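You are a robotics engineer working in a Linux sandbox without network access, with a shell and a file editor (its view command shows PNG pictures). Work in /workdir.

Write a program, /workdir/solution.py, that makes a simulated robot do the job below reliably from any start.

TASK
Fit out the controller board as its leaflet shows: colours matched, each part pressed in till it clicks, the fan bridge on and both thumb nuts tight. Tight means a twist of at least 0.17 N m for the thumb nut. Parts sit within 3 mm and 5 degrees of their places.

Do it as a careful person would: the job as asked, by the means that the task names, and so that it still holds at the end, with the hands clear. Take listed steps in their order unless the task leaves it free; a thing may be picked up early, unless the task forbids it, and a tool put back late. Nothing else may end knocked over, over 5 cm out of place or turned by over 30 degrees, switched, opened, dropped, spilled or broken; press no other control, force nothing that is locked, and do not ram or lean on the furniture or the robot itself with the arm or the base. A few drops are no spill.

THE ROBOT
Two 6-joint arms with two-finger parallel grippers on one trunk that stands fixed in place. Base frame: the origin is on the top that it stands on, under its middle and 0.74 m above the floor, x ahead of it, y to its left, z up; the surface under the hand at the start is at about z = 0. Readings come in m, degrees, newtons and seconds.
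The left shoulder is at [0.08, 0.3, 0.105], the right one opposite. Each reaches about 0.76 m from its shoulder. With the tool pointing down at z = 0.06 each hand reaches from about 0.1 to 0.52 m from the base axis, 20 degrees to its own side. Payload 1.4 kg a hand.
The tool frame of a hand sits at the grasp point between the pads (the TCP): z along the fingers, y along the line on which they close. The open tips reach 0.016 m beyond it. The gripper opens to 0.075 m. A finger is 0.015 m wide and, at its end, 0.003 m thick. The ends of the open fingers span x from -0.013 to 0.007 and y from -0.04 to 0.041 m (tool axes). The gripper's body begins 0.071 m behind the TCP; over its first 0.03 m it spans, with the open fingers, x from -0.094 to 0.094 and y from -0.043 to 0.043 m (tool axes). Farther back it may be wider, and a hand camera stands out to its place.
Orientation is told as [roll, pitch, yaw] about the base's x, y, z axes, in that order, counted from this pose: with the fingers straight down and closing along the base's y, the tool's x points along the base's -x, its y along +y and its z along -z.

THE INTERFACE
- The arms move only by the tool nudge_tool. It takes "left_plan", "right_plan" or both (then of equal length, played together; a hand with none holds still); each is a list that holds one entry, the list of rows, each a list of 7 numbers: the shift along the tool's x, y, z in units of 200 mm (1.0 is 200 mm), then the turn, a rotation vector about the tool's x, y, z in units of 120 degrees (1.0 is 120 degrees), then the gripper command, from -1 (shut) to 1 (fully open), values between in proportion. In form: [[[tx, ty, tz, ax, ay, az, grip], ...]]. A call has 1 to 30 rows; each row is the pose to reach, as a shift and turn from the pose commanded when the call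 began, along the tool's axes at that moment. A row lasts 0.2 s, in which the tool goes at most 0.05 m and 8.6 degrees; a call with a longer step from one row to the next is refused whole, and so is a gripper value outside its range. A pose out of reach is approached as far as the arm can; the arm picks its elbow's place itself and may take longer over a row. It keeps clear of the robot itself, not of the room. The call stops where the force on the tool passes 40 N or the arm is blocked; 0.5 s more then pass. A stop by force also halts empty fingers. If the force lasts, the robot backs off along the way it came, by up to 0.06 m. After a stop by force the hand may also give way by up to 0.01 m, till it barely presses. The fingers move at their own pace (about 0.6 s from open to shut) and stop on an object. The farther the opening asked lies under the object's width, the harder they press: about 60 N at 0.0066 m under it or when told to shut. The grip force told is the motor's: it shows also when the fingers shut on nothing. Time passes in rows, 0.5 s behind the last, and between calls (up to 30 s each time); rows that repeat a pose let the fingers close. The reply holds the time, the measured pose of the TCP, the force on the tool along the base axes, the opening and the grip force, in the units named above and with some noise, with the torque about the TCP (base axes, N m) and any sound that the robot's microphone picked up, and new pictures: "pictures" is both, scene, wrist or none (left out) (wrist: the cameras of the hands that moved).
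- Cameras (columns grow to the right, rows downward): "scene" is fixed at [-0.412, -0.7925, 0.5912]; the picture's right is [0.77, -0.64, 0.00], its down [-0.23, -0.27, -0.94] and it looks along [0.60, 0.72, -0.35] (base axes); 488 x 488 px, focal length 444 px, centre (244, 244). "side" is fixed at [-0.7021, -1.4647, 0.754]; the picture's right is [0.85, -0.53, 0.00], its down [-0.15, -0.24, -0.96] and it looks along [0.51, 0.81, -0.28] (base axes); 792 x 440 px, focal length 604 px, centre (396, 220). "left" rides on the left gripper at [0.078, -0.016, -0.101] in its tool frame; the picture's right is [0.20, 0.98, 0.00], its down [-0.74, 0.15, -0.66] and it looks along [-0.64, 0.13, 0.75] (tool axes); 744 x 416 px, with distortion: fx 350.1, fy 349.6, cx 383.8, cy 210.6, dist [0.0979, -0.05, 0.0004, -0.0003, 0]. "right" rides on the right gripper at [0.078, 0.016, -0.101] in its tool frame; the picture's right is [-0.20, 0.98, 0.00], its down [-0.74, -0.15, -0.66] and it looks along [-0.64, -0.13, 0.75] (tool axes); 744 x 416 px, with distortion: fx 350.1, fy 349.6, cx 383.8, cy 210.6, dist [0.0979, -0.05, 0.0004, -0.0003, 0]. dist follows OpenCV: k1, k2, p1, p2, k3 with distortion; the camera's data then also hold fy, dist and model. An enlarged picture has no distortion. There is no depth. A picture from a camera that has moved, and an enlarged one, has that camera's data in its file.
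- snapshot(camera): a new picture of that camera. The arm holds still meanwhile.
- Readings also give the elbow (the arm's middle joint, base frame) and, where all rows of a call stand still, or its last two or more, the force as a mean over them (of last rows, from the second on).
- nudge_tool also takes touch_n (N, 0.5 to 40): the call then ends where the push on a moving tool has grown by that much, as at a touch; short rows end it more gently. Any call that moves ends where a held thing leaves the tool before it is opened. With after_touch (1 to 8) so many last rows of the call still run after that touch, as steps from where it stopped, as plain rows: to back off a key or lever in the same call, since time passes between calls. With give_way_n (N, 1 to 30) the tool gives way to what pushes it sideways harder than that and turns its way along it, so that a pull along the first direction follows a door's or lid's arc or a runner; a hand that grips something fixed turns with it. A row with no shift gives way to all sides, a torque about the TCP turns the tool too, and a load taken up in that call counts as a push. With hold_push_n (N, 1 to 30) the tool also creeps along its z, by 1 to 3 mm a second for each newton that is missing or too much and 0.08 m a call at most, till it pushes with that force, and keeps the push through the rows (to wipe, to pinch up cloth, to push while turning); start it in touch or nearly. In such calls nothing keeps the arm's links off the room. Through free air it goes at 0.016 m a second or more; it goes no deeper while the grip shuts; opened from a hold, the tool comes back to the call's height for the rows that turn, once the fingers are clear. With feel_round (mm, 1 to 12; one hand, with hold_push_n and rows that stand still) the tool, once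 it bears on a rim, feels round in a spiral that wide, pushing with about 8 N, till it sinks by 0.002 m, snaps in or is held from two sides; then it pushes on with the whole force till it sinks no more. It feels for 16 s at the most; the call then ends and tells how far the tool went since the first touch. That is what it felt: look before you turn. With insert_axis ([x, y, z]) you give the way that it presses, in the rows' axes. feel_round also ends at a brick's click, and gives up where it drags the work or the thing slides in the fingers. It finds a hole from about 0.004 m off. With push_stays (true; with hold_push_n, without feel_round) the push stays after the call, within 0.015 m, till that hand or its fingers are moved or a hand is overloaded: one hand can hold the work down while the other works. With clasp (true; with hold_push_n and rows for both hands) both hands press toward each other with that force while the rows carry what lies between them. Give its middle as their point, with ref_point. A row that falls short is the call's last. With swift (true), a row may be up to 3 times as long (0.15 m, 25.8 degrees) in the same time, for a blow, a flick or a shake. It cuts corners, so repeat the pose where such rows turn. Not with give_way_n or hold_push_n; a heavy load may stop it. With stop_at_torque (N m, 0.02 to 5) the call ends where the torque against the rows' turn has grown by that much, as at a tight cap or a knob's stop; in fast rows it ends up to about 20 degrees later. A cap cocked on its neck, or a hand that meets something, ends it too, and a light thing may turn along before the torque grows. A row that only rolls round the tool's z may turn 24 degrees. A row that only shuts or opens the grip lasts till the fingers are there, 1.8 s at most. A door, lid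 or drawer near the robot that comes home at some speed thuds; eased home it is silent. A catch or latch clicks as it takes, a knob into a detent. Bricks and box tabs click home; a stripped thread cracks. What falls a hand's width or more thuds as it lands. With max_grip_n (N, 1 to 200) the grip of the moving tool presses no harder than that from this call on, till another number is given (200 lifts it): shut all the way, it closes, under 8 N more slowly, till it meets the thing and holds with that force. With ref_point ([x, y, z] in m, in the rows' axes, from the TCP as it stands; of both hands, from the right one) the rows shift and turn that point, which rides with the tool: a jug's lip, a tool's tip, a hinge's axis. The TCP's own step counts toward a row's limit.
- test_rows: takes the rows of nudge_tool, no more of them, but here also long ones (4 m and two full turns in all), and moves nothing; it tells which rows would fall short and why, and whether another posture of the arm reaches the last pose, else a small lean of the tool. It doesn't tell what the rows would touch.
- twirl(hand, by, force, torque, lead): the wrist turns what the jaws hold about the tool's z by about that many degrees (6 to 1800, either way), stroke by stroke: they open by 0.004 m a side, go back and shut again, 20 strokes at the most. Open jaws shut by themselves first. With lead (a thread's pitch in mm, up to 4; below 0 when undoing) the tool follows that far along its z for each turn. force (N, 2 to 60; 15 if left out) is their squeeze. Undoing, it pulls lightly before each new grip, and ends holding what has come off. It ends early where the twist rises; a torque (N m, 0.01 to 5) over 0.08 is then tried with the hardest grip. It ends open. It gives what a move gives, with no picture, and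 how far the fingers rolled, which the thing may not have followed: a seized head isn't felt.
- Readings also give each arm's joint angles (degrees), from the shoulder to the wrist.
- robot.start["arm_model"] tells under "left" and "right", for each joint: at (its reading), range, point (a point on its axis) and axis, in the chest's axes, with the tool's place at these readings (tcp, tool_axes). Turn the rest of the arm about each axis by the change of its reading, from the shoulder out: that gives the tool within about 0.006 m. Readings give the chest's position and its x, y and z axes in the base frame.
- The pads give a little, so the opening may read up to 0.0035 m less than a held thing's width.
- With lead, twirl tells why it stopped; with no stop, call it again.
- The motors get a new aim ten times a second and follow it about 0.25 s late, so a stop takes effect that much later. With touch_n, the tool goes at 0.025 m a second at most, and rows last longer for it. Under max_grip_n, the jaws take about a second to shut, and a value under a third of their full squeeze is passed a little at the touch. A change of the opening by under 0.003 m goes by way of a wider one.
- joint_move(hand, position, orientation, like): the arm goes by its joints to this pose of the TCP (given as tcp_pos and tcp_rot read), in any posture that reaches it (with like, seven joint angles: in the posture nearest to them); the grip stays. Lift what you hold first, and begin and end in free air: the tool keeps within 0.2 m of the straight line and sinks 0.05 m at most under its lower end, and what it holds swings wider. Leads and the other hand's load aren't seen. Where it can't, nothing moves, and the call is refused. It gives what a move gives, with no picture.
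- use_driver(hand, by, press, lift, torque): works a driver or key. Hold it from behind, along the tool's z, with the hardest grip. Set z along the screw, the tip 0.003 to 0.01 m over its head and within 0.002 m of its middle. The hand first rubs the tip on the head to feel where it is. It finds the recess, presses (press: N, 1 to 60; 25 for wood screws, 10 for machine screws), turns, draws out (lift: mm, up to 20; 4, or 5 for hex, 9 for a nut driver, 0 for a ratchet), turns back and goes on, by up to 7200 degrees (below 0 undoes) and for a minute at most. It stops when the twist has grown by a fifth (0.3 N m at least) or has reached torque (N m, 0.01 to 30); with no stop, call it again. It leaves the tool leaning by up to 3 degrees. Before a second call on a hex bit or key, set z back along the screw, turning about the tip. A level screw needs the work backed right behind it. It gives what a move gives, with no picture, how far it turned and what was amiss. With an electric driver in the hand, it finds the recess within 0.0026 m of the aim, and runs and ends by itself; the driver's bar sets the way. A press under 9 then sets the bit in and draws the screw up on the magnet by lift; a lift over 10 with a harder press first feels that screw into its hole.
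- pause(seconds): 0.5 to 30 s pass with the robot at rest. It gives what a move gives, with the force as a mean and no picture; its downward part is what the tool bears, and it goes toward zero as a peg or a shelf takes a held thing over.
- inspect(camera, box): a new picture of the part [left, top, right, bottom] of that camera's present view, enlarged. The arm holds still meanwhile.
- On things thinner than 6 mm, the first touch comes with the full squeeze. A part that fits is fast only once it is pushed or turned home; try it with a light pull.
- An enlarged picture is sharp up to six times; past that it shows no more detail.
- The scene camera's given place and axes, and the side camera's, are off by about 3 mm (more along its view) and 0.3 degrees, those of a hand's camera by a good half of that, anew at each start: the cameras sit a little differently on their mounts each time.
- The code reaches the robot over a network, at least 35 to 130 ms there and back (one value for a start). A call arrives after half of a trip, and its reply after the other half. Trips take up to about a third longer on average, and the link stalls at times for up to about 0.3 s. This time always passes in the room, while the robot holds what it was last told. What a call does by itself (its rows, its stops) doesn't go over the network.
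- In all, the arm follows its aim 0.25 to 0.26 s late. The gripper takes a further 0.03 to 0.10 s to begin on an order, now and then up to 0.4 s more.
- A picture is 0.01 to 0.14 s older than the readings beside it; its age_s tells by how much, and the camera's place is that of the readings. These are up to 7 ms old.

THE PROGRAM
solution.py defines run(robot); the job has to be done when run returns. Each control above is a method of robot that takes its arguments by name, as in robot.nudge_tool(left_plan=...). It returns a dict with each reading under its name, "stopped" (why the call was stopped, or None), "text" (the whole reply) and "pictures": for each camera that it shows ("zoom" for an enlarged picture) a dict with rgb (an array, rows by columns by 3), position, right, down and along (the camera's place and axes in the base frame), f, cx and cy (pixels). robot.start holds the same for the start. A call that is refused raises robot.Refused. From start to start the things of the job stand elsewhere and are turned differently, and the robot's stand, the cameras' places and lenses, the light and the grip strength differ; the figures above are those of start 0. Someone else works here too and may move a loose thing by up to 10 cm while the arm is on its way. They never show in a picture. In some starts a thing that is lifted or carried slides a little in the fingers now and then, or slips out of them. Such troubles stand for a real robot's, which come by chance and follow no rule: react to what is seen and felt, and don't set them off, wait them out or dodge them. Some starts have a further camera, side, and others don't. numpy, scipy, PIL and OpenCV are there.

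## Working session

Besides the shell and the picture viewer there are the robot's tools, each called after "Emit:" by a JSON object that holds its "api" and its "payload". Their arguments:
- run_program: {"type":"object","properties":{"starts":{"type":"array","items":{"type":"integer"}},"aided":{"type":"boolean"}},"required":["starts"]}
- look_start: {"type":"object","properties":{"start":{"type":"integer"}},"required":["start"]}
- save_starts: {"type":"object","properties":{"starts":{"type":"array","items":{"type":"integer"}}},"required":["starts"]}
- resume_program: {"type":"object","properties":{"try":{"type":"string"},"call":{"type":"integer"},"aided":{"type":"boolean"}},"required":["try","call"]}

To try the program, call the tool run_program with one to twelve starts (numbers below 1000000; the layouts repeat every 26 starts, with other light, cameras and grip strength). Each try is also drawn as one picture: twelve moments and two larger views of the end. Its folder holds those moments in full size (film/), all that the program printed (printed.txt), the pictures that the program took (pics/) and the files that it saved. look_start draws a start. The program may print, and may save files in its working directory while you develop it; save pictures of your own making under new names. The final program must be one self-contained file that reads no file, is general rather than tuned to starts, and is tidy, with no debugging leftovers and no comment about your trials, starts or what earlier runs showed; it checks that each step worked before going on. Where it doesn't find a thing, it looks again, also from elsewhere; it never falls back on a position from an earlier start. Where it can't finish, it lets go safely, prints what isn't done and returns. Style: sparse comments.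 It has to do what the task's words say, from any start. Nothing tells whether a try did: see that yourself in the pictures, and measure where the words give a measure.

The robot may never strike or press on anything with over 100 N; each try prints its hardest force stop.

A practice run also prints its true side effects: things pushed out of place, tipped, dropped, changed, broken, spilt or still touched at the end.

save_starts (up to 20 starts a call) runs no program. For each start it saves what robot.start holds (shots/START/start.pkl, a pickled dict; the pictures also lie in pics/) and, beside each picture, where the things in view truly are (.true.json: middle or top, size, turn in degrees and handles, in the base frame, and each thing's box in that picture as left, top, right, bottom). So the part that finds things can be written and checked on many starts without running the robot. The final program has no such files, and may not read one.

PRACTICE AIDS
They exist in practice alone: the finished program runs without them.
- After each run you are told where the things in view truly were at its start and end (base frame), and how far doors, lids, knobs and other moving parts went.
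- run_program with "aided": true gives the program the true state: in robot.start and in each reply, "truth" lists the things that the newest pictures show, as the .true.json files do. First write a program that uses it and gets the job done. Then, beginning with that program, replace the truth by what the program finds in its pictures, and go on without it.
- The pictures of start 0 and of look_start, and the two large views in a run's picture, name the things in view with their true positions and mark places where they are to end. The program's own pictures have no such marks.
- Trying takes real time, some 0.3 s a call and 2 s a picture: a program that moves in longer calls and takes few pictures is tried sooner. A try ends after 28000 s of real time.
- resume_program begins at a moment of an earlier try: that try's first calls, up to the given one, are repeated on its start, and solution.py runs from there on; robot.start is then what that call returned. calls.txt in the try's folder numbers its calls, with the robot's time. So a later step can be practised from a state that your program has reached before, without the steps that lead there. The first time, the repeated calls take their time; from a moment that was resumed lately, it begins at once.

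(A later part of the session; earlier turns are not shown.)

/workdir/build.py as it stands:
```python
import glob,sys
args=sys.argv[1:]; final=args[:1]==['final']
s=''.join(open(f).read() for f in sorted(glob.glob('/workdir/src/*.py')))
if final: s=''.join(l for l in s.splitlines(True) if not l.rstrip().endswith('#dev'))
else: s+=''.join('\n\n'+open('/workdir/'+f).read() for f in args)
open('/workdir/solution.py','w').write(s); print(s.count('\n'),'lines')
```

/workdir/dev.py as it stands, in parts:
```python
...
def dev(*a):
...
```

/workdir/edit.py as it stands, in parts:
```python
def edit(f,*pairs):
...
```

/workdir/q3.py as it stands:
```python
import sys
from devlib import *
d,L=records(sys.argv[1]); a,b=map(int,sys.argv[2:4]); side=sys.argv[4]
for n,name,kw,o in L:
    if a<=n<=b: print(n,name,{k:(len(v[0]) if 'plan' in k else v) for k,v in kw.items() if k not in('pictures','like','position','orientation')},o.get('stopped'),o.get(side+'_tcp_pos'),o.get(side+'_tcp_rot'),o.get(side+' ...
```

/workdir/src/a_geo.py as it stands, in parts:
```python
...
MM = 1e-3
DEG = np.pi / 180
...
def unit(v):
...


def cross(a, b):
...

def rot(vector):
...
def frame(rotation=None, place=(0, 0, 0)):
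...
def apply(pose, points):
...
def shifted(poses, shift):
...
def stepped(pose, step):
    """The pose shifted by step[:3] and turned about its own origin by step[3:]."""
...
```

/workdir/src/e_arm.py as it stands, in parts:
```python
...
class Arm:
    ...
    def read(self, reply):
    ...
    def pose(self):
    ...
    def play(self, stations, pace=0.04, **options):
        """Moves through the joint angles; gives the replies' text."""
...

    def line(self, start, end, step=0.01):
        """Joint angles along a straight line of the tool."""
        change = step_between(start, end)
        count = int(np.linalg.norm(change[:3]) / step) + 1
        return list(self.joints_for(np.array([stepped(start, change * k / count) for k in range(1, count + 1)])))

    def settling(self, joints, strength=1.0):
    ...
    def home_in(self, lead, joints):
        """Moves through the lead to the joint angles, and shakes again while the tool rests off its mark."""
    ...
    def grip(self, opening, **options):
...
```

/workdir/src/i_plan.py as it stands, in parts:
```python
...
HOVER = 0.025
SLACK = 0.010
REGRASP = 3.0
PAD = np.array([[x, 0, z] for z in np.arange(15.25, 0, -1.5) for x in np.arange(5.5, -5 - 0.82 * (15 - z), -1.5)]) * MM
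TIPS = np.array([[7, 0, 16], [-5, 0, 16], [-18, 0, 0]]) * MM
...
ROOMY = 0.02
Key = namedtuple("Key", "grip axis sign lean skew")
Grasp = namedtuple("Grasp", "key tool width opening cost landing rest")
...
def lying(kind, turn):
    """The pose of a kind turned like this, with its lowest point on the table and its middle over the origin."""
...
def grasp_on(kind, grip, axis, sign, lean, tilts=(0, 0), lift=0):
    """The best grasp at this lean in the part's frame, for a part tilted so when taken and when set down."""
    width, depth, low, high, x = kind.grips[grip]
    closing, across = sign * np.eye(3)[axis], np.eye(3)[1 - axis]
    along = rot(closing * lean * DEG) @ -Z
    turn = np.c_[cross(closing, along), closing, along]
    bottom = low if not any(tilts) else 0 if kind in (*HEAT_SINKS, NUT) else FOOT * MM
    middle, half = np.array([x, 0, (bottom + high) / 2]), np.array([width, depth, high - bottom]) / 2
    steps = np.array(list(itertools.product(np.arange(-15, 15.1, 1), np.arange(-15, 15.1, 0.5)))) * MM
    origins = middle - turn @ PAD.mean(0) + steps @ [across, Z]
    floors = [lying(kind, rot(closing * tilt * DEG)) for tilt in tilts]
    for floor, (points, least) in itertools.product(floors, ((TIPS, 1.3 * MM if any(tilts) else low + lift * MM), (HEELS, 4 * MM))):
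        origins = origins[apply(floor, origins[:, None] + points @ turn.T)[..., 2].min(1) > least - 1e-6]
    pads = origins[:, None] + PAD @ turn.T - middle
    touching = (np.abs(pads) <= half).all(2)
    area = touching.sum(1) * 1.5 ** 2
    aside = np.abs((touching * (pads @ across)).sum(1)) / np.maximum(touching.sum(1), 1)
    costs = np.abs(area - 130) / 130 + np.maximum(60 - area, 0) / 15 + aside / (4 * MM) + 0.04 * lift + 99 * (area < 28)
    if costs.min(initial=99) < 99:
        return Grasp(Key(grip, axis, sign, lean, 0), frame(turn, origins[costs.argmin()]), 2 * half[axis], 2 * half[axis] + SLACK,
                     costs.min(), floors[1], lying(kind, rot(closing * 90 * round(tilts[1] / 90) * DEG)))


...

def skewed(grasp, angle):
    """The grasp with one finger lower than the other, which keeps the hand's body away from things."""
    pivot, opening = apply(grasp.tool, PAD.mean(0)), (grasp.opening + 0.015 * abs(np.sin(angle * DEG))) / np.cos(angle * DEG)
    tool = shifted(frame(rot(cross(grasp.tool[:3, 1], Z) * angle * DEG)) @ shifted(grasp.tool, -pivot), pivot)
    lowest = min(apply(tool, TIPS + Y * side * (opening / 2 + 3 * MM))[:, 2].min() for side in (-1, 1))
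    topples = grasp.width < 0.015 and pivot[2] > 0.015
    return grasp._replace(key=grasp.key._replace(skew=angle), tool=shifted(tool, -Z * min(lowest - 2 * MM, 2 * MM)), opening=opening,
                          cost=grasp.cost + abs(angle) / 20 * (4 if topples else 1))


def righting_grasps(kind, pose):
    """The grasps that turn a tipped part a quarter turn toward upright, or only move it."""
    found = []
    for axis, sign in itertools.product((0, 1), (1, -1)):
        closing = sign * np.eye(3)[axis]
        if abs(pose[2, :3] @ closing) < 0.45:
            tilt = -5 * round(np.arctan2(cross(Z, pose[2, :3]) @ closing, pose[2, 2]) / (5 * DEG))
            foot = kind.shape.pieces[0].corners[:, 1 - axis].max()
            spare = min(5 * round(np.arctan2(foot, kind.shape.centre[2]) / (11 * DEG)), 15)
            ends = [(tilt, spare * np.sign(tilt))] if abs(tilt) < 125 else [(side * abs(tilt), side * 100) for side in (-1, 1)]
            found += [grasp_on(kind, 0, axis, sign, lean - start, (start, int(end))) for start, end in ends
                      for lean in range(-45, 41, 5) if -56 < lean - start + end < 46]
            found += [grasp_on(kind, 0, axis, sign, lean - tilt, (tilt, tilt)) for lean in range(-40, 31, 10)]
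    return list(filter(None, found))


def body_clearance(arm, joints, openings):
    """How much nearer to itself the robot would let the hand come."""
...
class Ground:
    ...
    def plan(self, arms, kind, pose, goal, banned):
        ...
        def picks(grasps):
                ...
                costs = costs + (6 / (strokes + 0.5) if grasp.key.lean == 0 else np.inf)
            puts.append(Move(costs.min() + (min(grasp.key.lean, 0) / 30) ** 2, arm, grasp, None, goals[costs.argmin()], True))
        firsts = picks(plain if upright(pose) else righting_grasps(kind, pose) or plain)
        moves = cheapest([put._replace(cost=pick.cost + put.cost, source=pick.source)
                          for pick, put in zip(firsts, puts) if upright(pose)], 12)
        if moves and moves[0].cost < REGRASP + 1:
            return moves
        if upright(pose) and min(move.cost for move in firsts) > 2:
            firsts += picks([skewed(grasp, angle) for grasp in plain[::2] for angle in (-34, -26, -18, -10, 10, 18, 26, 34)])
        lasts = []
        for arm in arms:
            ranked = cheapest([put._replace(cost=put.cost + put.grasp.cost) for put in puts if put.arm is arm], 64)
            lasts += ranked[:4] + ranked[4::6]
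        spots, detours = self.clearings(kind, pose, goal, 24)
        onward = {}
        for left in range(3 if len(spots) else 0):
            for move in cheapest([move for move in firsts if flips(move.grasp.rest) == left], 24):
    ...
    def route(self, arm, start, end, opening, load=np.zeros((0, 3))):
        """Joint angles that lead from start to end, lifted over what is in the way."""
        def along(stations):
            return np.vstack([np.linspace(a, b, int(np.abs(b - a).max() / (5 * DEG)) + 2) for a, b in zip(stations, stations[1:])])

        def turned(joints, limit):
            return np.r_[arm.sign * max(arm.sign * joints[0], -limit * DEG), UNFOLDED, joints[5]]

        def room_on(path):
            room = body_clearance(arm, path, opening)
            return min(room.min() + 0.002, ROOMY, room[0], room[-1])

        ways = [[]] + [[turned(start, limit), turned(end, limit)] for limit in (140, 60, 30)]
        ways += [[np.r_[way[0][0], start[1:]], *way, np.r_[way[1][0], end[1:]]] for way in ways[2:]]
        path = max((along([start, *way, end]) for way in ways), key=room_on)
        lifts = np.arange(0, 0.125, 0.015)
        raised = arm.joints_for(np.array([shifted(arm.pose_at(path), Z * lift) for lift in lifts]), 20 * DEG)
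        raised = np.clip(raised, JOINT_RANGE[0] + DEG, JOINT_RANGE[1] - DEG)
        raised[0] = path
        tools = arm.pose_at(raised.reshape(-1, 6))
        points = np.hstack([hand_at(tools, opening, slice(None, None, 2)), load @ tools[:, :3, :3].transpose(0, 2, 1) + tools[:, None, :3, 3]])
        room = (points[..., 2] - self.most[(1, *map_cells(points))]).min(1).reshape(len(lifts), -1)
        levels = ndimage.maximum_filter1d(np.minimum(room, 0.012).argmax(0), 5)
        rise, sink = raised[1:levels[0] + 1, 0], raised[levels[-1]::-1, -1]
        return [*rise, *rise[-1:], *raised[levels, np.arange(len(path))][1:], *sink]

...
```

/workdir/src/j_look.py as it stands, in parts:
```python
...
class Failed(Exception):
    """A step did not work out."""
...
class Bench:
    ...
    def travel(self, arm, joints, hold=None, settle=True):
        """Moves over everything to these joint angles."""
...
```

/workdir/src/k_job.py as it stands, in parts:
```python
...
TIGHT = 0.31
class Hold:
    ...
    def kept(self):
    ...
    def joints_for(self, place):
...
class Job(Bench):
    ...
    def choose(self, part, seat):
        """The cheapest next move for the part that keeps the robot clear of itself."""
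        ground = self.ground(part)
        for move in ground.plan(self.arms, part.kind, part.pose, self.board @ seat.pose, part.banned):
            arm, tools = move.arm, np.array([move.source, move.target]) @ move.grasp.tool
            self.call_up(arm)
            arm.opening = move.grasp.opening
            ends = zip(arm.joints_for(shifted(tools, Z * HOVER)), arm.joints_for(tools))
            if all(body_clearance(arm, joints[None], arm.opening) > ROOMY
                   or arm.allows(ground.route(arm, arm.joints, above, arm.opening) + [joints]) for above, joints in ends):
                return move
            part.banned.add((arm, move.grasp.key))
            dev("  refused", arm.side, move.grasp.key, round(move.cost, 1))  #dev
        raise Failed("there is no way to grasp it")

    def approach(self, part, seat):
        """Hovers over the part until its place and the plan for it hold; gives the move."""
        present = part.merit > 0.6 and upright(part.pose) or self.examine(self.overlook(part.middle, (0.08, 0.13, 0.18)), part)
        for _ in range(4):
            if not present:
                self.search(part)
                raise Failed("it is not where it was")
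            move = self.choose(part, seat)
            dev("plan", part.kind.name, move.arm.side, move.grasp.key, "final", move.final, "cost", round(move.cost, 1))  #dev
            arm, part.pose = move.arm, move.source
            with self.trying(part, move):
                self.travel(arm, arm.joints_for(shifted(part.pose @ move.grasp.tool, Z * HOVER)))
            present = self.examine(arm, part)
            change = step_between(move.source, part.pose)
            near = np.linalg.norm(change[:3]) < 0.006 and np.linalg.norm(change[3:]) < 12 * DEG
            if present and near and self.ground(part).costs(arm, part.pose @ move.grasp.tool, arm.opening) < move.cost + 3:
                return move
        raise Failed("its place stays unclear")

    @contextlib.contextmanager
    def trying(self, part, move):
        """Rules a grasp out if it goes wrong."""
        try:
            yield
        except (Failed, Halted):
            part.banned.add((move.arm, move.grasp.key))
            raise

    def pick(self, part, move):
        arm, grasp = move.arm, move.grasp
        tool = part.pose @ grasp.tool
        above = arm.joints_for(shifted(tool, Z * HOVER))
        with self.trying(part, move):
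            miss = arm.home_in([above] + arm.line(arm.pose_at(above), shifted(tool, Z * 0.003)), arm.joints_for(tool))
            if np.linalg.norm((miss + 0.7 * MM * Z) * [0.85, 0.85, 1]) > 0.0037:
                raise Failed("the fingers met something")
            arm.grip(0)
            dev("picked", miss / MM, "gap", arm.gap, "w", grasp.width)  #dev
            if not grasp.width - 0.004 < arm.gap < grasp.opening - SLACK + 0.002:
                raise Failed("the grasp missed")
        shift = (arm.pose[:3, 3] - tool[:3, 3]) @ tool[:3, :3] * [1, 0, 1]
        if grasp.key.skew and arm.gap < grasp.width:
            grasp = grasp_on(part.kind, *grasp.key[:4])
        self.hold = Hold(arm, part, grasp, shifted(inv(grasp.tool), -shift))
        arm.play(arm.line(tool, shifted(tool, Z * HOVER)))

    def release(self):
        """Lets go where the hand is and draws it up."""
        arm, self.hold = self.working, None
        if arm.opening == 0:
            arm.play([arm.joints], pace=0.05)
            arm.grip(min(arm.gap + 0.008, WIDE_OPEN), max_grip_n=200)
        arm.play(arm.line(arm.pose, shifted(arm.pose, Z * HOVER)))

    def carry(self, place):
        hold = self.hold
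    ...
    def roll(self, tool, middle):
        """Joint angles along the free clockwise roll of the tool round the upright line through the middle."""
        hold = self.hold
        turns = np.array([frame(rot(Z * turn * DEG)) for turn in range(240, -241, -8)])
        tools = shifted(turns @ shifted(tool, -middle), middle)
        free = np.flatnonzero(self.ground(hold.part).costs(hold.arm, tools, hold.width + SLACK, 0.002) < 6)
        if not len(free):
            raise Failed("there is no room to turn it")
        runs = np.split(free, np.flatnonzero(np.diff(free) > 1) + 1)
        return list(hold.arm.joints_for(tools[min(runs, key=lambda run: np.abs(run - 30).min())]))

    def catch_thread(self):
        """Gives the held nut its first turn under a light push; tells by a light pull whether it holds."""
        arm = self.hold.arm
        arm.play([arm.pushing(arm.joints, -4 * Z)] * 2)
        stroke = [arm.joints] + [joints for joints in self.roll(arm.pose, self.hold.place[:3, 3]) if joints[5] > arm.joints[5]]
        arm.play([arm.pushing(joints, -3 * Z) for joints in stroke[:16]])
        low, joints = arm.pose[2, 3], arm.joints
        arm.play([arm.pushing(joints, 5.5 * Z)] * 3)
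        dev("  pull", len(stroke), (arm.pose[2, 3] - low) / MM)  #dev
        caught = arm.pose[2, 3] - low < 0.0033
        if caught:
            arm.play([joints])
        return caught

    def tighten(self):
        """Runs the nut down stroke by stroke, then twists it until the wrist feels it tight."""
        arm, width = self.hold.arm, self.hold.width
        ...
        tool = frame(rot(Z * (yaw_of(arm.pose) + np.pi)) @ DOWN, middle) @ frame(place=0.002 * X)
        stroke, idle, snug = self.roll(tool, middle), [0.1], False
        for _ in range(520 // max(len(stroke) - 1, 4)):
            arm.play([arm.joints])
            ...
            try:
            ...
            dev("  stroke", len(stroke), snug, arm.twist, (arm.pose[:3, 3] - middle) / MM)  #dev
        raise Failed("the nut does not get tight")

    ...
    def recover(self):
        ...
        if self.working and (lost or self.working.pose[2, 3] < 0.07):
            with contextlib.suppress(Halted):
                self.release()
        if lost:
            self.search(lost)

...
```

```bash
cd /workdir && for r in 026_start52 026_start61 026_start58 026_start66; do echo == $r; grep -E "stroke|twist|pull|CHECKPOINT 19" runs/$r/log.txt | sed -E 's/^\[([0-9]+) [^]]*\] +/\1 /; s/stroke /s/; s/False/F/; s/True/T/; s/twist ([0-9.-]+) .*/t\1/; s/ +/ /g' | tr '\n' ';' | cut -c1-2600; echo; done; python q3.py 026_start52 620 632 left | cut -c1-250
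```

```text
== 026_start52
531 pull 6 1.151;542 s30 F 0.06 [-0.7 1.9 -0.6];551 s30 F 0.03 [-1. 2.1 -2.1];560 s30 F 0.06 [-0.6 1.2 -1.3];570 s30 F 0.05 [-0.5 2.1 -1.2];579 s30 F 0.06 [-0.5 1.4 -1.1];588 s30 F 0.06 [-0.6 1.1 -0.6];598 s30 F 0.05 [-0.9 2.6 0.6];607 s30 F 0.05 [-0.7 2.2 -1.8];616 s30 F 0.05 [-0.7 2.4 -1.1];625 s30 T -0.01 [ 10.2 -16.1 -1.8];632 t0.49;635 CHECKPOINT 19 call 635;650 pull 23 1.3165;658 s30 F 0.08 [ 1.2 4.2 -0.1];665 s30 F 0.07 [1.3 3.7 0.2];672 s30 F 0.1 [ 1.1 4.7 -0.9];679 s30 F 0.07 [ 1.2 4.3 -0.3];686 s30 F 0.06 [ 1. 4.5 -0.1];693 s30 F 0.08 [ 1.2 4. -0.2];699 s30 T -0.05 [ 1.1 -1.9 0.4];705 t0.08;706 t0.05;707 t0.07;708 t0.06;709 t0.08;710 t0.07;711 t0.04;713 s30 F 0.09 [ 1. 4.1 -0.3];720 s30 F 0.08 [ 1.2 3.8 -0.2];726 s30 T -0.08 [2. 0.3 1.2];732 t0.04;733 t0.07;734 t0.02;735 t0.03;736 t-0.01;737 t0.07;738 t0.03;739 s30 T -0.09 [-1.2 1.6 0.5];746 t0.23;747 t0.28;748 t0.42;

== 026_start61
404 pull 31 1.4657;410 s30 T -0.01 [-3.2 -0.2 -1.9];416 t0.07;417 t0.08;418 t0.08;419 t0.09;420 t0.05;421 t0.06;422 t0.11;424 s30 F 0.04 [ 1.4 2.5 -1.6];431 s30 T -0.09 [-4.1 -0.2 -1. ];437 t0.09;438 t0.04;439 t0.09;440 t0.07;441 t0.09;442 t0.13;443 t0.05;445 s30 F 0.08 [ 1. 2.4 -0.6];455 s30 F 0.02 [ 0.6 2.3 -1.4];462 s30 T -0.01 [-2.7 -0.6 -0.3];468 t0.1;469 t0.05;470 t0.07;471 t0.05;472 t0.07;473 t0.05;474 t0.1;476 s30 F 0.08 [ 0.7 2.6 -1.8];483 s30 T -0.04 [-3.3 -0. -0.7];489 t0.1;490 t0.1;491 t0.03;492 t0.1;493 t0.03;494 t0.07;495 t0.13;497 s30 F 0.08 [ 1.1 2.6 -1.8];506 s30 F 0.1 [0.6 2.6 0.1];515 s30 F 0.1 [ 0.5 2.2 -1.5];523 s30 T -0.04 [-4.4 -0.9 0.8];530 t0.1;531 t0.02;532 t0.01;533 t0.07;534 t0.07;535 t0.07;536 t0.08;538 s30 F 0.1 [ 0.9 2.7 -0.5];545 s30 T -0.04 [-3.3 -1.6 -0.9];553 t0.1;554 t0.08;555 t0.11;556 t0.08;557 t0.02;558 t0.11;559 t0.13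;560 s30 T -0.12 [-4. 1.2 0. ];567 t0.32;568 t0.43;571 CHECKPOINT 19 call 571;590 pull 25 0.6045;600 s31 F 0.08 [-0.5 2.9 -1.4];608 s31 F 0.07 [-0.2 2.5 -1.5];616 s31 F 0.09 [-0.2 2.9 -1.5];625 s31 F 0.11 [-0.7 3.2 -0.6];633 s31 F 0.08 [-0.2 2.9 -1.7];642 s31 F 0.05 [-0. 2.4 -1.4];650 s31 F 0.09 [-0.6 3.2 -2.1];658 s31 F 0.08 [-0.3 2.2 -1.3];667 s31 T -0.05 [-3.6 1. -1.2];674 t0.39;675 t0.56;

== 026_start58
401 pull 6 1.3912;409 s13 T -0.01 [-1.6 -0.8 -2.2];417 t0.09;418 t0.1;419 t0.08;420 t0.06;421 t0.04;422 t0.1;423 t0.06;424 s13 F 0.08 [-0.6 2.2 1.9];429 s13 T -0.03 [-0.7 -1.1 -1.5];436 t0.06;437 t0.02;438 t0.06;439 t0.03;440 t0.06;441 t0.08;442 t0.07;443 s13 F 0.06 [-0.8 3.4 0.1];449 s13 F 0.05 [-0.2 2.5 -0.1];454 s13 F 0.07 [-0.4 2. -0.1];459 s13 T 0.02 [-1.4 -0.3 0.9];465 t0.07;466 t0.05;467 t0.04;468 t0.06;469 t0.11;470 t0.08;471 t0.04;472 s13 F 0.02 [-0.1 2.6 -1.7];477 s13 T -0.04 [-1.7 -1.2 0.1];483 t0.06;484 t0.05;485 t0.08;486 t0.02;487 t0.07;488 t0.07;489 t0.07;490 s13 F 0.08 [ 0.4 0.8 -0. ];496 s13 T -0.03 [-1.1 3.1 -1.4];502 t0.08;503 t0.09;504 t0.05;505 t0.04;506 t0.06;507 t0.06;508 t0.04;509 s13 F 0.06 [-0.1 1.2 0.1];516 s13 F 0.08 [ 0.1 1.6 -0. ];522 s13 T -0.1 [-2.2 -1.3 0.1];528 t0.12;529 t0.08;530 t0.06;531 t0.06;532 t0.08;533 t0.06;534 t0.08;535 s13 F 0.08 [0.6 1. 0.2];540 s13 T 0.0 [-1.6 0.2 0.7];547 t0.05;548 t0.09;549 t0.05;550 t0.07;551 t0.06;552 t0.05;553 t0.11;554 s13 F -0.02 [-0.5 1.6 -1.5];560 s13 F 0.05 [-0.3 2.6 -0.5];566 s13 F 0.05 [ 0.2 1.6 -1.1];571 s13 F 0.07 [-0.3 1.9 0.3];577 s13 T -0.03 [-1.8 -2.6 -0.9];583 t0.06;584 t0.0;585 t0.08;586 t0.04;587 t0.04;588 t0.03;589 t0.04;590 s13 F 0.0 [ 0. 1.3 -0.6];595 s13 T -0.02 [-1.5 -1.4 0.3];603 t0.06;604 t0.01;605 t0.01;606 t0.05;607 t0.02;608 t0.05;609 t0.07;610 s13 F 0.05 [0.2 0.6 0.1];616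 s13 T -0.07 [-1.5 -1.9 0.8];624 t0.08;625 t0.05;626 t0.05;627 t0.04;628 t0.08;629 t0.04;630 t0.06;631 s13 F 0.1 [-0.1 2.8 1.3];637 s13 F 0.06 [ 0.1 1.8 -0.4];643 s13 T -0.06 [-1.3 -0.5 -0.5];651 t0.08;652 t0.05;653 t0.04;654 t0.04;655 t0.1;656 t0.07;657 t0.07;658 s13 F 0.07 [-0.4 1.9 0.5];664 s13 T 0.0 [-1.6 -1.2 -1.2];670 t0.04;671 t0.04;672 t0.08;673 t0.06;674 t0.13;675 t0.15;676 t0.19;677 s13 T -0.14 [-1. -0. -1.];683 t0.4;686 CHECKPOINT 19 call 686;699 pull 23 0.7147;707 s30 F 0.02 [0.7 4.4 0. ];714 s30 F 0.07 [ 0.9 4.8 -0.5];721 s30 F 0.03 [0.6 5.2 0.2];728 s30 F 0.01 [ 0.6 4. -0.7];734 s30 T -0.04 [ 1.4 -2.4 0.1];740 t0.09;741 t0.02;742 t0.0;743 t0.11;744 t0.06;745 t0.06;746 t0.07;748 s30 F 0.09 [ 0.5 4.3 -0.2];755 s30 F 0.08 [ 0.5 4.8 -0.1];762 s30 F 0.08 [0.7 5. 0.1];769 s30 F 0.09 [ 0.5 3.3 -0.9];775 s30 T -0.04 [ 1.2 -0.8 0.2];781 t0.09;782 t0.08;783 t0.05;784 t0.06;785 t0.02;786 t0.0;787 t0.08;788 s30 T -0.07 [-2.2 1.9 -0.8];795 t0.23;796 t0.36;797 t0.41;

== 026_start66
489 pull 25 1.1975;496 s31 T 0.03 [-3.1 -0. -1.1];502 t0.03;503 t0.03;504 t0.01;505 t0.05;506 t0.03;507 t0.07;508 t0.09;510 s31 F 0.1 [-0.2 2.8 -0.6];517 s31 F 0.06 [-0.2 2.6 -0.5];524 s31 F 0.04 [-0.4 3.4 0.1];531 s31 F 0.08 [-0.3 3.7 -0.5];538 s31 F 0.1 [-0.5 2.8 -0. ];546 s31 F 0.1 [-0.6 2.5 -1.6];554 s31 F 0.09 [ 0. 2.8 -1. ];561 s31 F 0.15 [-0.4 2.8 0.3];568 s31 T 0.01 [16.7 1.4 0.4];574 t0.41;575 t0.52;578 CHECKPOINT 19 call 578;589 pull 24 1.1161;596 s31 T -0.09 [-1.8 -1. 0.5];602 t0.08;603 t0.05;604 t0.1;605 t0.07;606 t0.08;607 t0.03;608 t0.03;610 s31 F 0.03 [2.3 3.3 0.2];617 s31 F 0.06 [ 1.7 3.1 -0.4];625 s31 F 0.08 [ 1.7 3. -0.9];632 s31 F 0.13 [2. 2.9 0.1];639 s31 F 0.09 [1.6 2.3 0.6];645 s31 T -0.05 [-1.3 -1.7 0.1];651 t0.08;652 t0.08;653 t0.08;654 t0.04;655 t0.03;656 t0.07;657 t0.06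;659 s31 F 0.1 [1.5 2.7 0.1];666 s31 F 0.06 [ 1.4 2.3 -0.2];672 s31 T 0.02 [-0.6 -1.3 -0.1];679 t0.11;680 t0.05;681 t0.03;682 t0.05;683 t0.08;684 t0.1;685 t0.05;687 s31 F 0.08 [ 1.9 2.6 -0.7];694 s31 T 0.03 [ 11. -13.7 -1.4];701 t0.54;

620 nudge_tool {'right_plan': 16} None [0.2323, 0.4446, 0.2211] [-0.1, -15.0, 39.8] 0.0386 0.1 [0.4, 0.7, -0.6] [0.0, -0.03, -0.02] []
621 nudge_tool {'right_plan': 8} None [0.2323, 0.4446, 0.2211] [-0.1, -15.0, 39.8] 0.0386 0.0 [0.2, -0.8, -0.1] [0.03, 0.02, 0.01] []
622 nudge_tool {'right_plan': 8} None [0.2323, 0.4446, 0.2211] [-0.1, -15.0, 39.8] 0.0386 0.0 [0.4, -0.4, -0.4] [0.04, 0.01, 0.0] []
623 nudge_tool {'right_plan': 3, 'max_grip_n': 42} None [0.2323, 0.4446, 0.2211] [-0.1, -15.0, 39.8] 0.0386 0.0 [0.6, 0.1, 0.1] [0.0, 0.04, -0.02] []
624 nudge_tool {'right_plan': 17, 'stop_at_torque': 0.15} None [0.2323, 0.4446, 0.2211] [-0.1, -15.0, 39.8] 0.0386 0.1 [0.7, 0.3, -0.3] [0.0, -0.02, -0.01] []
625 nudge_tool {'right_plan': 15, 'stop_at_torque': 0.15} stopped in row 15 (right hand): the held thing left the tool; the commanded pose is now the measured one [0.2324, 0.4445, 0.2211] [-0.1, -15.0, 39.8] 0.0386 0.0 [-0.9, 0.0, -0.6] [-0.01, 0.0, 
626 joint_move {'hand': 'right'} None [0.2324, 0.4445, 0.2211] [-0.1, -15.0, 39.8] 0.0386 0.1 [-0.1, 0.6, -0.4] [-0.01, 0.0, -0.04] []
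627 nudge_tool {'right_plan': 1} None [0.2324, 0.4445, 0.2211] [-0.1, -15.0, 39.8] 0.0386 0.0 [-1.6, -0.1, -0.1] [-0.01, -0.03, 0.0] []
628 nudge_tool {'right_plan': 3} None [0.2324, 0.4445, 0.2211] [-0.1, -15.0, 39.8] 0.0386 0.0 [-0.2, 0.5, -0.3] [0.0, -0.02, -0.04] []
629 nudge_tool {'right_plan': 16} None [0.2324, 0.4446, 0.2211] [-0.1, -15.0, 39.8] 0.0386 0.1 [0.7, -0.2, -0.1] [0.0, -0.01, 0.01] []
630 nudge_tool {'right_plan': 20} None [0.2324, 0.4445, 0.2211] [-0.1, -15.0, 39.8] 0.0386 0.0 [-0.8, 0.0, 0.2] [-0.01, -0.03, -0.03] []
631 nudge_tool {'right_plan': 3, 'max_grip_n': 200} None [0.2324, 0.4445, 0.2211] [-0.1, -15.0, 39.8] 0.0386 0.0 [-0.4, -0.5, -0.1] [0.02, 0.01, -0.03] []
632 nudge_tool {'right_plan': 4} None [0.2324, 0.4445, 0.2211] [-0.1, -15.0, 39.8] 0.0386 0.0 [-0.5, -0.8, -1.1] [0.02, 0.01, 0.0] []
```

```bash
cd /workdir && cat edit.py && cat > e1.py <<'E'
from edit import *
f='src/i_plan.py'
s=open(f).read()
a=s.index('def skewed('); b=s.index('def righting_grasps(')
s=s[:a]+'''def pinch_on(kind, axis, sign, lean, skew, inset):
    """A fingertip grasp on the part's top, with one finger lower than the other by the skew."""
    width, depth, _, high, x = kind.grips[0]
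    span, sine, cosine = (width, depth)[axis], abs(np.sin(skew * DEG)), np.cos(skew * DEG)
    drop = (PINCH + span * sine) / cosine
    gap = span * cosine + drop * sine
    closing = sign * np.eye(3)[axis]
    along = rot(closing * lean * DEG) @ -Z
    turn = rot(cross(closing, Z) * skew * DEG) @ np.c_[cross(closing, along), closing, along]
    tips = [x, 0, high - drop] + np.sign(skew) * (turn[:, 1] * gap - closing * span) / 2 + unit(along * [1, 1, 0]) * inset * MM
    topples, level = span < 0.015 and high > 0.025, lying(kind, np.eye(3))
    return Grasp(Key(0, axis, sign, lean, skew, inset), frame(turn, tips - turn[:, 2] * 0.016), span, gap + SLACK,
                 1.2 - inset / 10 + abs(skew) / 20 * (4 if topples else 1), level, level)


def pinches(kind):
    """The grasps that keep the hand's body farthest from things; they serve only to move a part."""
    choices = itertools.product((0, 1), (1, -1), range(-45, 36, 10), range(-30, 31, 10), (3, -1))
    return [pinch_on(kind, *choice) for choice in choices]


def headroom(kind, pose, tool):
    """How far the tool must rise for its fingers to be clear above the part."""
    return max(HOVER, apply(pose, kind.shape.corners)[:, 2].max() - apply(tool, TIPS)[:, 2].min() + 0.014)


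'''+s[b:]
open(f,'w').write(s)
edit(f,('SLACK = 0.010\n','SLACK = 0.010\nPINCH = 0.007\n'),
('"grip axis sign lean skew")','"grip axis sign lean skew inset", defaults=(0, 0))'),
('Key(grip, axis, sign, lean, 0), frame','Key(grip, axis, sign, lean), frame'),
('picks([skewed(grasp, angle) for grasp in plain[::2] for angle in (-34, -26, -18, -10, 10, 18, 26, 34)])','picks(pinches(kind))'),
('''        levels = ndimage.maximum_filter1d(np.minimum(room, 0.012).argmax(0), 5)
''','''        spare = np.minimum(body_clearance(arm, raised.reshape(-1, 6), opening), ROOMY).reshape(len(lifts), -1)
        highest = np.cumprod(spare > spare[0] - 0.004, 0).sum(0) - 1
        levels = np.minimum(ndimage.maximum_filter1d(np.minimum(room, 0.012).argmax(0), 5), highest)
'''))
edit('src/e_arm.py',('''    def line(self, start, end, step=0.01):''','''    def line(self, start, end):'''),
('''/ step) + 1
        return list(self.joints_for(np.array([stepped(start, change * k / count) for k in range(1, count + 1)])))
''','''/ 0.01) + 1
        return list(self.joints_for(np.array([stepped(start, change * k / count) for k in range(1, count + 1)]), 10 * DEG))
'''))
f='src/k_job.py'
edit(f,('''            arm, tools = move.arm, np.array([move.source, move.target]) @ move.grasp.tool
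''','''            arm, tools = move.arm, shifted(np.array([move.source, move.target]) @ move.grasp.tool, -0.003 * X)
'''),
('''                self.travel(arm, arm.joints_for(shifted(part.pose @ move.grasp.tool, Z * HOVER)))
''','''                self.travel(arm, self.above(part, move))
'''),
('''    @contextlib.contextmanager
    def trying(''','''    @staticmethod
    def above(part, move):
        tool = part.pose @ move.grasp.tool
        return move.arm.joints_for(shifted(tool, Z * headroom(part.kind, part.pose, tool)), 10 * DEG)

    @contextlib.contextmanager
    def trying('''),
('''        tool = part.pose @ grasp.tool
        above = arm.joints_for(shifted(tool, Z * HOVER))
''','''        tool, above = part.pose @ grasp.tool, self.above(part, move)
'''),
('''        if grasp.key.skew and arm.gap < grasp.width:
            grasp = grasp_on(part.kind, *grasp.key[:4])
''','''        if grasp.key.skew and arm.gap + MM < (grasp.width + grasp.opening - SLACK) / 2:
            grasp = pinch_on(part.kind, *grasp.key._replace(skew=0)[1:])
'''),
('''        arm, self.hold = self.working, None
''','''        arm, hold, self.hold = self.working, self.hold, None
        lift = headroom(hold.part.kind, hold.place, arm.pose) if hold else 1.5 * HOVER
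'''),
('''        arm.play(arm.line(arm.pose, shifted(arm.pose, Z * HOVER)))

    def carry''','''        with contextlib.suppress(Halted):
            arm.play(arm.line(arm.pose, shifted(arm.pose, Z * lift)))

    def carry'''),
('range(240, -241, -8)','range(240, -241, -5)'),
('np.abs(run - 30)','np.abs(run - 48)'),
('stroke[:16]])','stroke[:25]])'),
)
s=open(f).read()
a=s.index('        stroke, idle, snug = self.roll'); b=s.index('        raise Failed("the nut does not get tight")')
s=s[:a]+'''        stroke, idle, snug = self.roll(tool, middle), [0.08], False
        for _ in range(830 // max(len(stroke) - 1, 6)):
            arm.play([arm.joints])
            arm.grip(width + 0.008)
            arm.home_in([joints for joints in stroke[:0:-3] if joints[5] < arm.joints[5]], stroke[0])
            arm.grip(0)
            if not self.hold.kept():
                raise Failed("the nut is gone")
            ahead = stroke[1:]
            while ahead:
                rows, ahead = (ahead[:1] * 3, ahead[1:]) if snug else (ahead[:24], ahead[24:])
                try:
                    arm.play(rows, **({} if snug else {"stop_at_torque": 0.22}))
                except Halted:
                    snug = 8
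                    dev("  stop", arm.reply["stopped"][:60], (arm.pose[:3, 3] - middle) / MM)  #dev
                    break
                dev("  twist", len(rows), arm.twist, np.median(idle), (arm.pose[:3, 3] - middle) / MM)  #dev
                if arm.twist > np.median(idle) + TIGHT:
                    return
                if arm.twist > np.median(idle) + 0.1:
                    snug = 3
                else:
                    snug = max(snug - 1, 0)
                    idle.append(arm.twist)
'''+s[b:]
open(f,'w').write(s)
E
python e1.py && sed -n '/def tighten/,/does not get tight/p' src/k_job.py
```

```text
def edit(f,*pairs):
    s=open(f).read()
    for old,new in pairs:
        assert s.count(old)==1, (s.count(old),old)
        s=s.replace(old,new)
    open(f,'w').write(s)
def between(f,a,b):
    s=open(f).read(); i=s.index(a); return s[i:s.index(b,i) if b else None]
    def tighten(self):
        """Runs the nut down stroke by stroke, then twists it until the wrist feels it tight."""
        arm, width = self.hold.arm, self.hold.width
        middle = np.r_[self.hold.place[:2, 3], self.board[2, 3] + (STANDOFF + 2.4 + 6.5 + 16) * MM]
        tool = frame(rot(Z * (yaw_of(arm.pose) + np.pi)) @ DOWN, middle) @ frame(place=0.002 * X)
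        stroke, idle, snug = self.roll(tool, middle), [0.08], False
        for _ in range(830 // max(len(stroke) - 1, 6)):
            arm.play([arm.joints])
            arm.grip(width + 0.008)
            arm.home_in([joints for joints in stroke[:0:-3] if joints[5] < arm.joints[5]], stroke[0])
            arm.grip(0)
            if not self.hold.kept():
                raise Failed("the nut is gone")
            ahead = stroke[1:]
            while ahead:
                rows, ahead = (ahead[:1] * 3, ahead[1:]) if snug else (ahead[:24], ahead[24:])
                try:
                    arm.play(rows, **({} if snug else {"stop_at_torque": 0.22}))
                except Halted:
                    snug = 8
                    dev("  stop", arm.reply["stopped"][:60], (arm.pose[:3, 3] - middle) / MM)  #dev
                    break
                dev("  twist", len(rows), arm.twist, np.median(idle), (arm.pose[:3, 3] - middle) / MM)  #dev
                if arm.twist > np.median(idle) + TIGHT:
                    return
                if arm.twist > np.median(idle) + 0.1:
                    snug = 3
                else:
                    snug = max(snug - 1, 0)
                    idle.append(arm.twist)
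        raise Failed("the nut does not get tight")
```

```bash
cd /workdir && cat > e2.py <<'E'
from edit import *
f='src/k_job.py'
edit(f,('''        stroke, idle, snug = self.roll(tool, middle), [0.08], False
''','''        stroke, idle, snug, firm = self.roll(tool, middle), [0.08], 0, 0
'''),
('''                if arm.twist > np.median(idle) + TIGHT:
                    return
                if arm.twist > np.median(idle) + 0.1:
''','''                twist = arm.twist - np.median(idle)
                firm = firm + 1 if twist > 0.7 * TIGHT else 0
                if twist > TIGHT or firm > 2:
                    return
                if twist > 0.1:
'''))
E
python e2.py
cat > opt.py <<'E'
START=int(os.getcwd().split('start')[-1]) if 'start' in os.getcwd() else 0
ONLY={14:[0,3,4],0:[14,17,18,19],8:[14],15:[13],19:[8,9,10,11],7:[0,3]}.get(START%26)
E
python build.py dev.py opt.py; time python t12.py 14 19 0 8 5 1
```

```text
2006 lines
14  purple driver module [0.12, 0.38] 1.0 cost 5.6 False left Key(grip=0, axis=0, sign=-1, lean=-5, skew=-10, inset=3) clear 10 2 s
14    purple driver module [0.19, 0.48] 1.0 cost 0.3 True left Key(grip=0, axis=1, sign=1, lean=0, skew=0, inset=0) clear 80 0 s
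14  red heat sink [0.12, 0.31] 1.0 cost 5.7 False left Key(grip=0, axis=1, sign=1, lean=25, skew=10, inset=-1) clear 16 2 s
14    red heat sink [0.2, 0.48] 1.0 cost 0.1 True left Key(grip=0, axis=0, sign=1, lean=0, skew=0, inset=0) clear 115 0 s
14  terminal block [0.49, 0.05] -1.0 cost 13.1 False left Key(grip=0, axis=1, sign=-1, lean=140, skew=0, inset=0) clear 229 3 s
14    terminal block [0.46, 0.41] 0.0 cost 4.0 False left Key(grip=0, axis=1, sign=1, lean=-65, skew=0, inset=0) clear 193 2 s
14      terminal block [0.46, 0.42] 1.0 cost 0.1 True left Key(grip=0, axis=1, sign=-1, lean=0, skew=0, inset=0) clear 207 0 s
19  red driver module [0.45, 0.21] 1.0 cost 3.8 False left Key(grip=0, axis=1, sign=-1, lean=0, skew=0, inset=0) clear 176 2 s
19    red driver module [0.34, 0.11] 1.0 cost 0.5 True left Key(grip=0, axis=1, sign=1, lean=-10, skew=0, inset=0) clear 205 0 s
19  terminal block [0.12, -0.35] 1.0 cost 5.5 False right Key(grip=0, axis=0, sign=1, lean=-5, skew=20, inset=3) clear 12 2 s
19    terminal block [0.28, -0.27] 1.0 cost 0.1 True right Key(grip=0, axis=1, sign=-1, lean=0, skew=0, inset=0) clear 118 0 s
0  yellow driver module [0.51, 0.18] 1.0 cost 3.9 False left Key(grip=0, axis=1, sign=-1, lean=-10, skew=0, inset=0) clear 178 1 s
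0    yellow driver module [0.36, 0.1] 1.0 cost 0.4 True right Key(grip=0, axis=1, sign=-1, lean=10, skew=0, inset=0) clear 198 0 s
0  red fuse [0.31, -0.25] 0.0 cost 6.6 False right Key(grip=0, axis=1, sign=-1, lean=45, skew=0, inset=0) clear 51 2 s
0    red fuse [0.17, -0.11] 1.0 cost 0.1 True right Key(grip=0, axis=0, sign=1, lean=0, skew=0, inset=0) clear 64 0 s
8  purple driver module [0.1, 0.39] 1.0 cost 15.1 True left Key(grip=0, axis=0, sign=-1, lean=20, skew=0, inset=0) clear 16 4 s
5  purple heat sink [0.15, 0.26] 1.0 cost 3.6 True left Key(grip=0, axis=0, sign=1, lean=0, skew=0, inset=0) clear 1 0 s
5  terminal block [0.56, -0.16] -1.0 cost 17.3 False right Key(grip=0, axis=1, sign=1, lean=-200, skew=0, inset=0) clear 199 4 s
5    terminal block [0.41, -0.07] -1.0 cost 10.7 False left Key(grip=0, axis=1, sign=1, lean=-145, skew=0, inset=0) clear 197 8 s
5      terminal block [0.16, 0.06] 0.0 cost 4.1 False right Key(grip=0, axis=1, sign=1, lean=-65, skew=0, inset=0) clear 119 5 s
5        terminal block [0.17, 0.06] 1.0 cost 0.1 True right Key(grip=0, axis=0, sign=-1, lean=0, skew=0, inset=0) clear 67 0 s
real	1m4.107s
user	1m9.112s
sys	0m0.765s
```

```bash
cd /workdir && sed -i 's/8:\[14\]/8:[3,14]/' opt.py && python build.py dev.py opt.py
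```

```text
2006 lines
```

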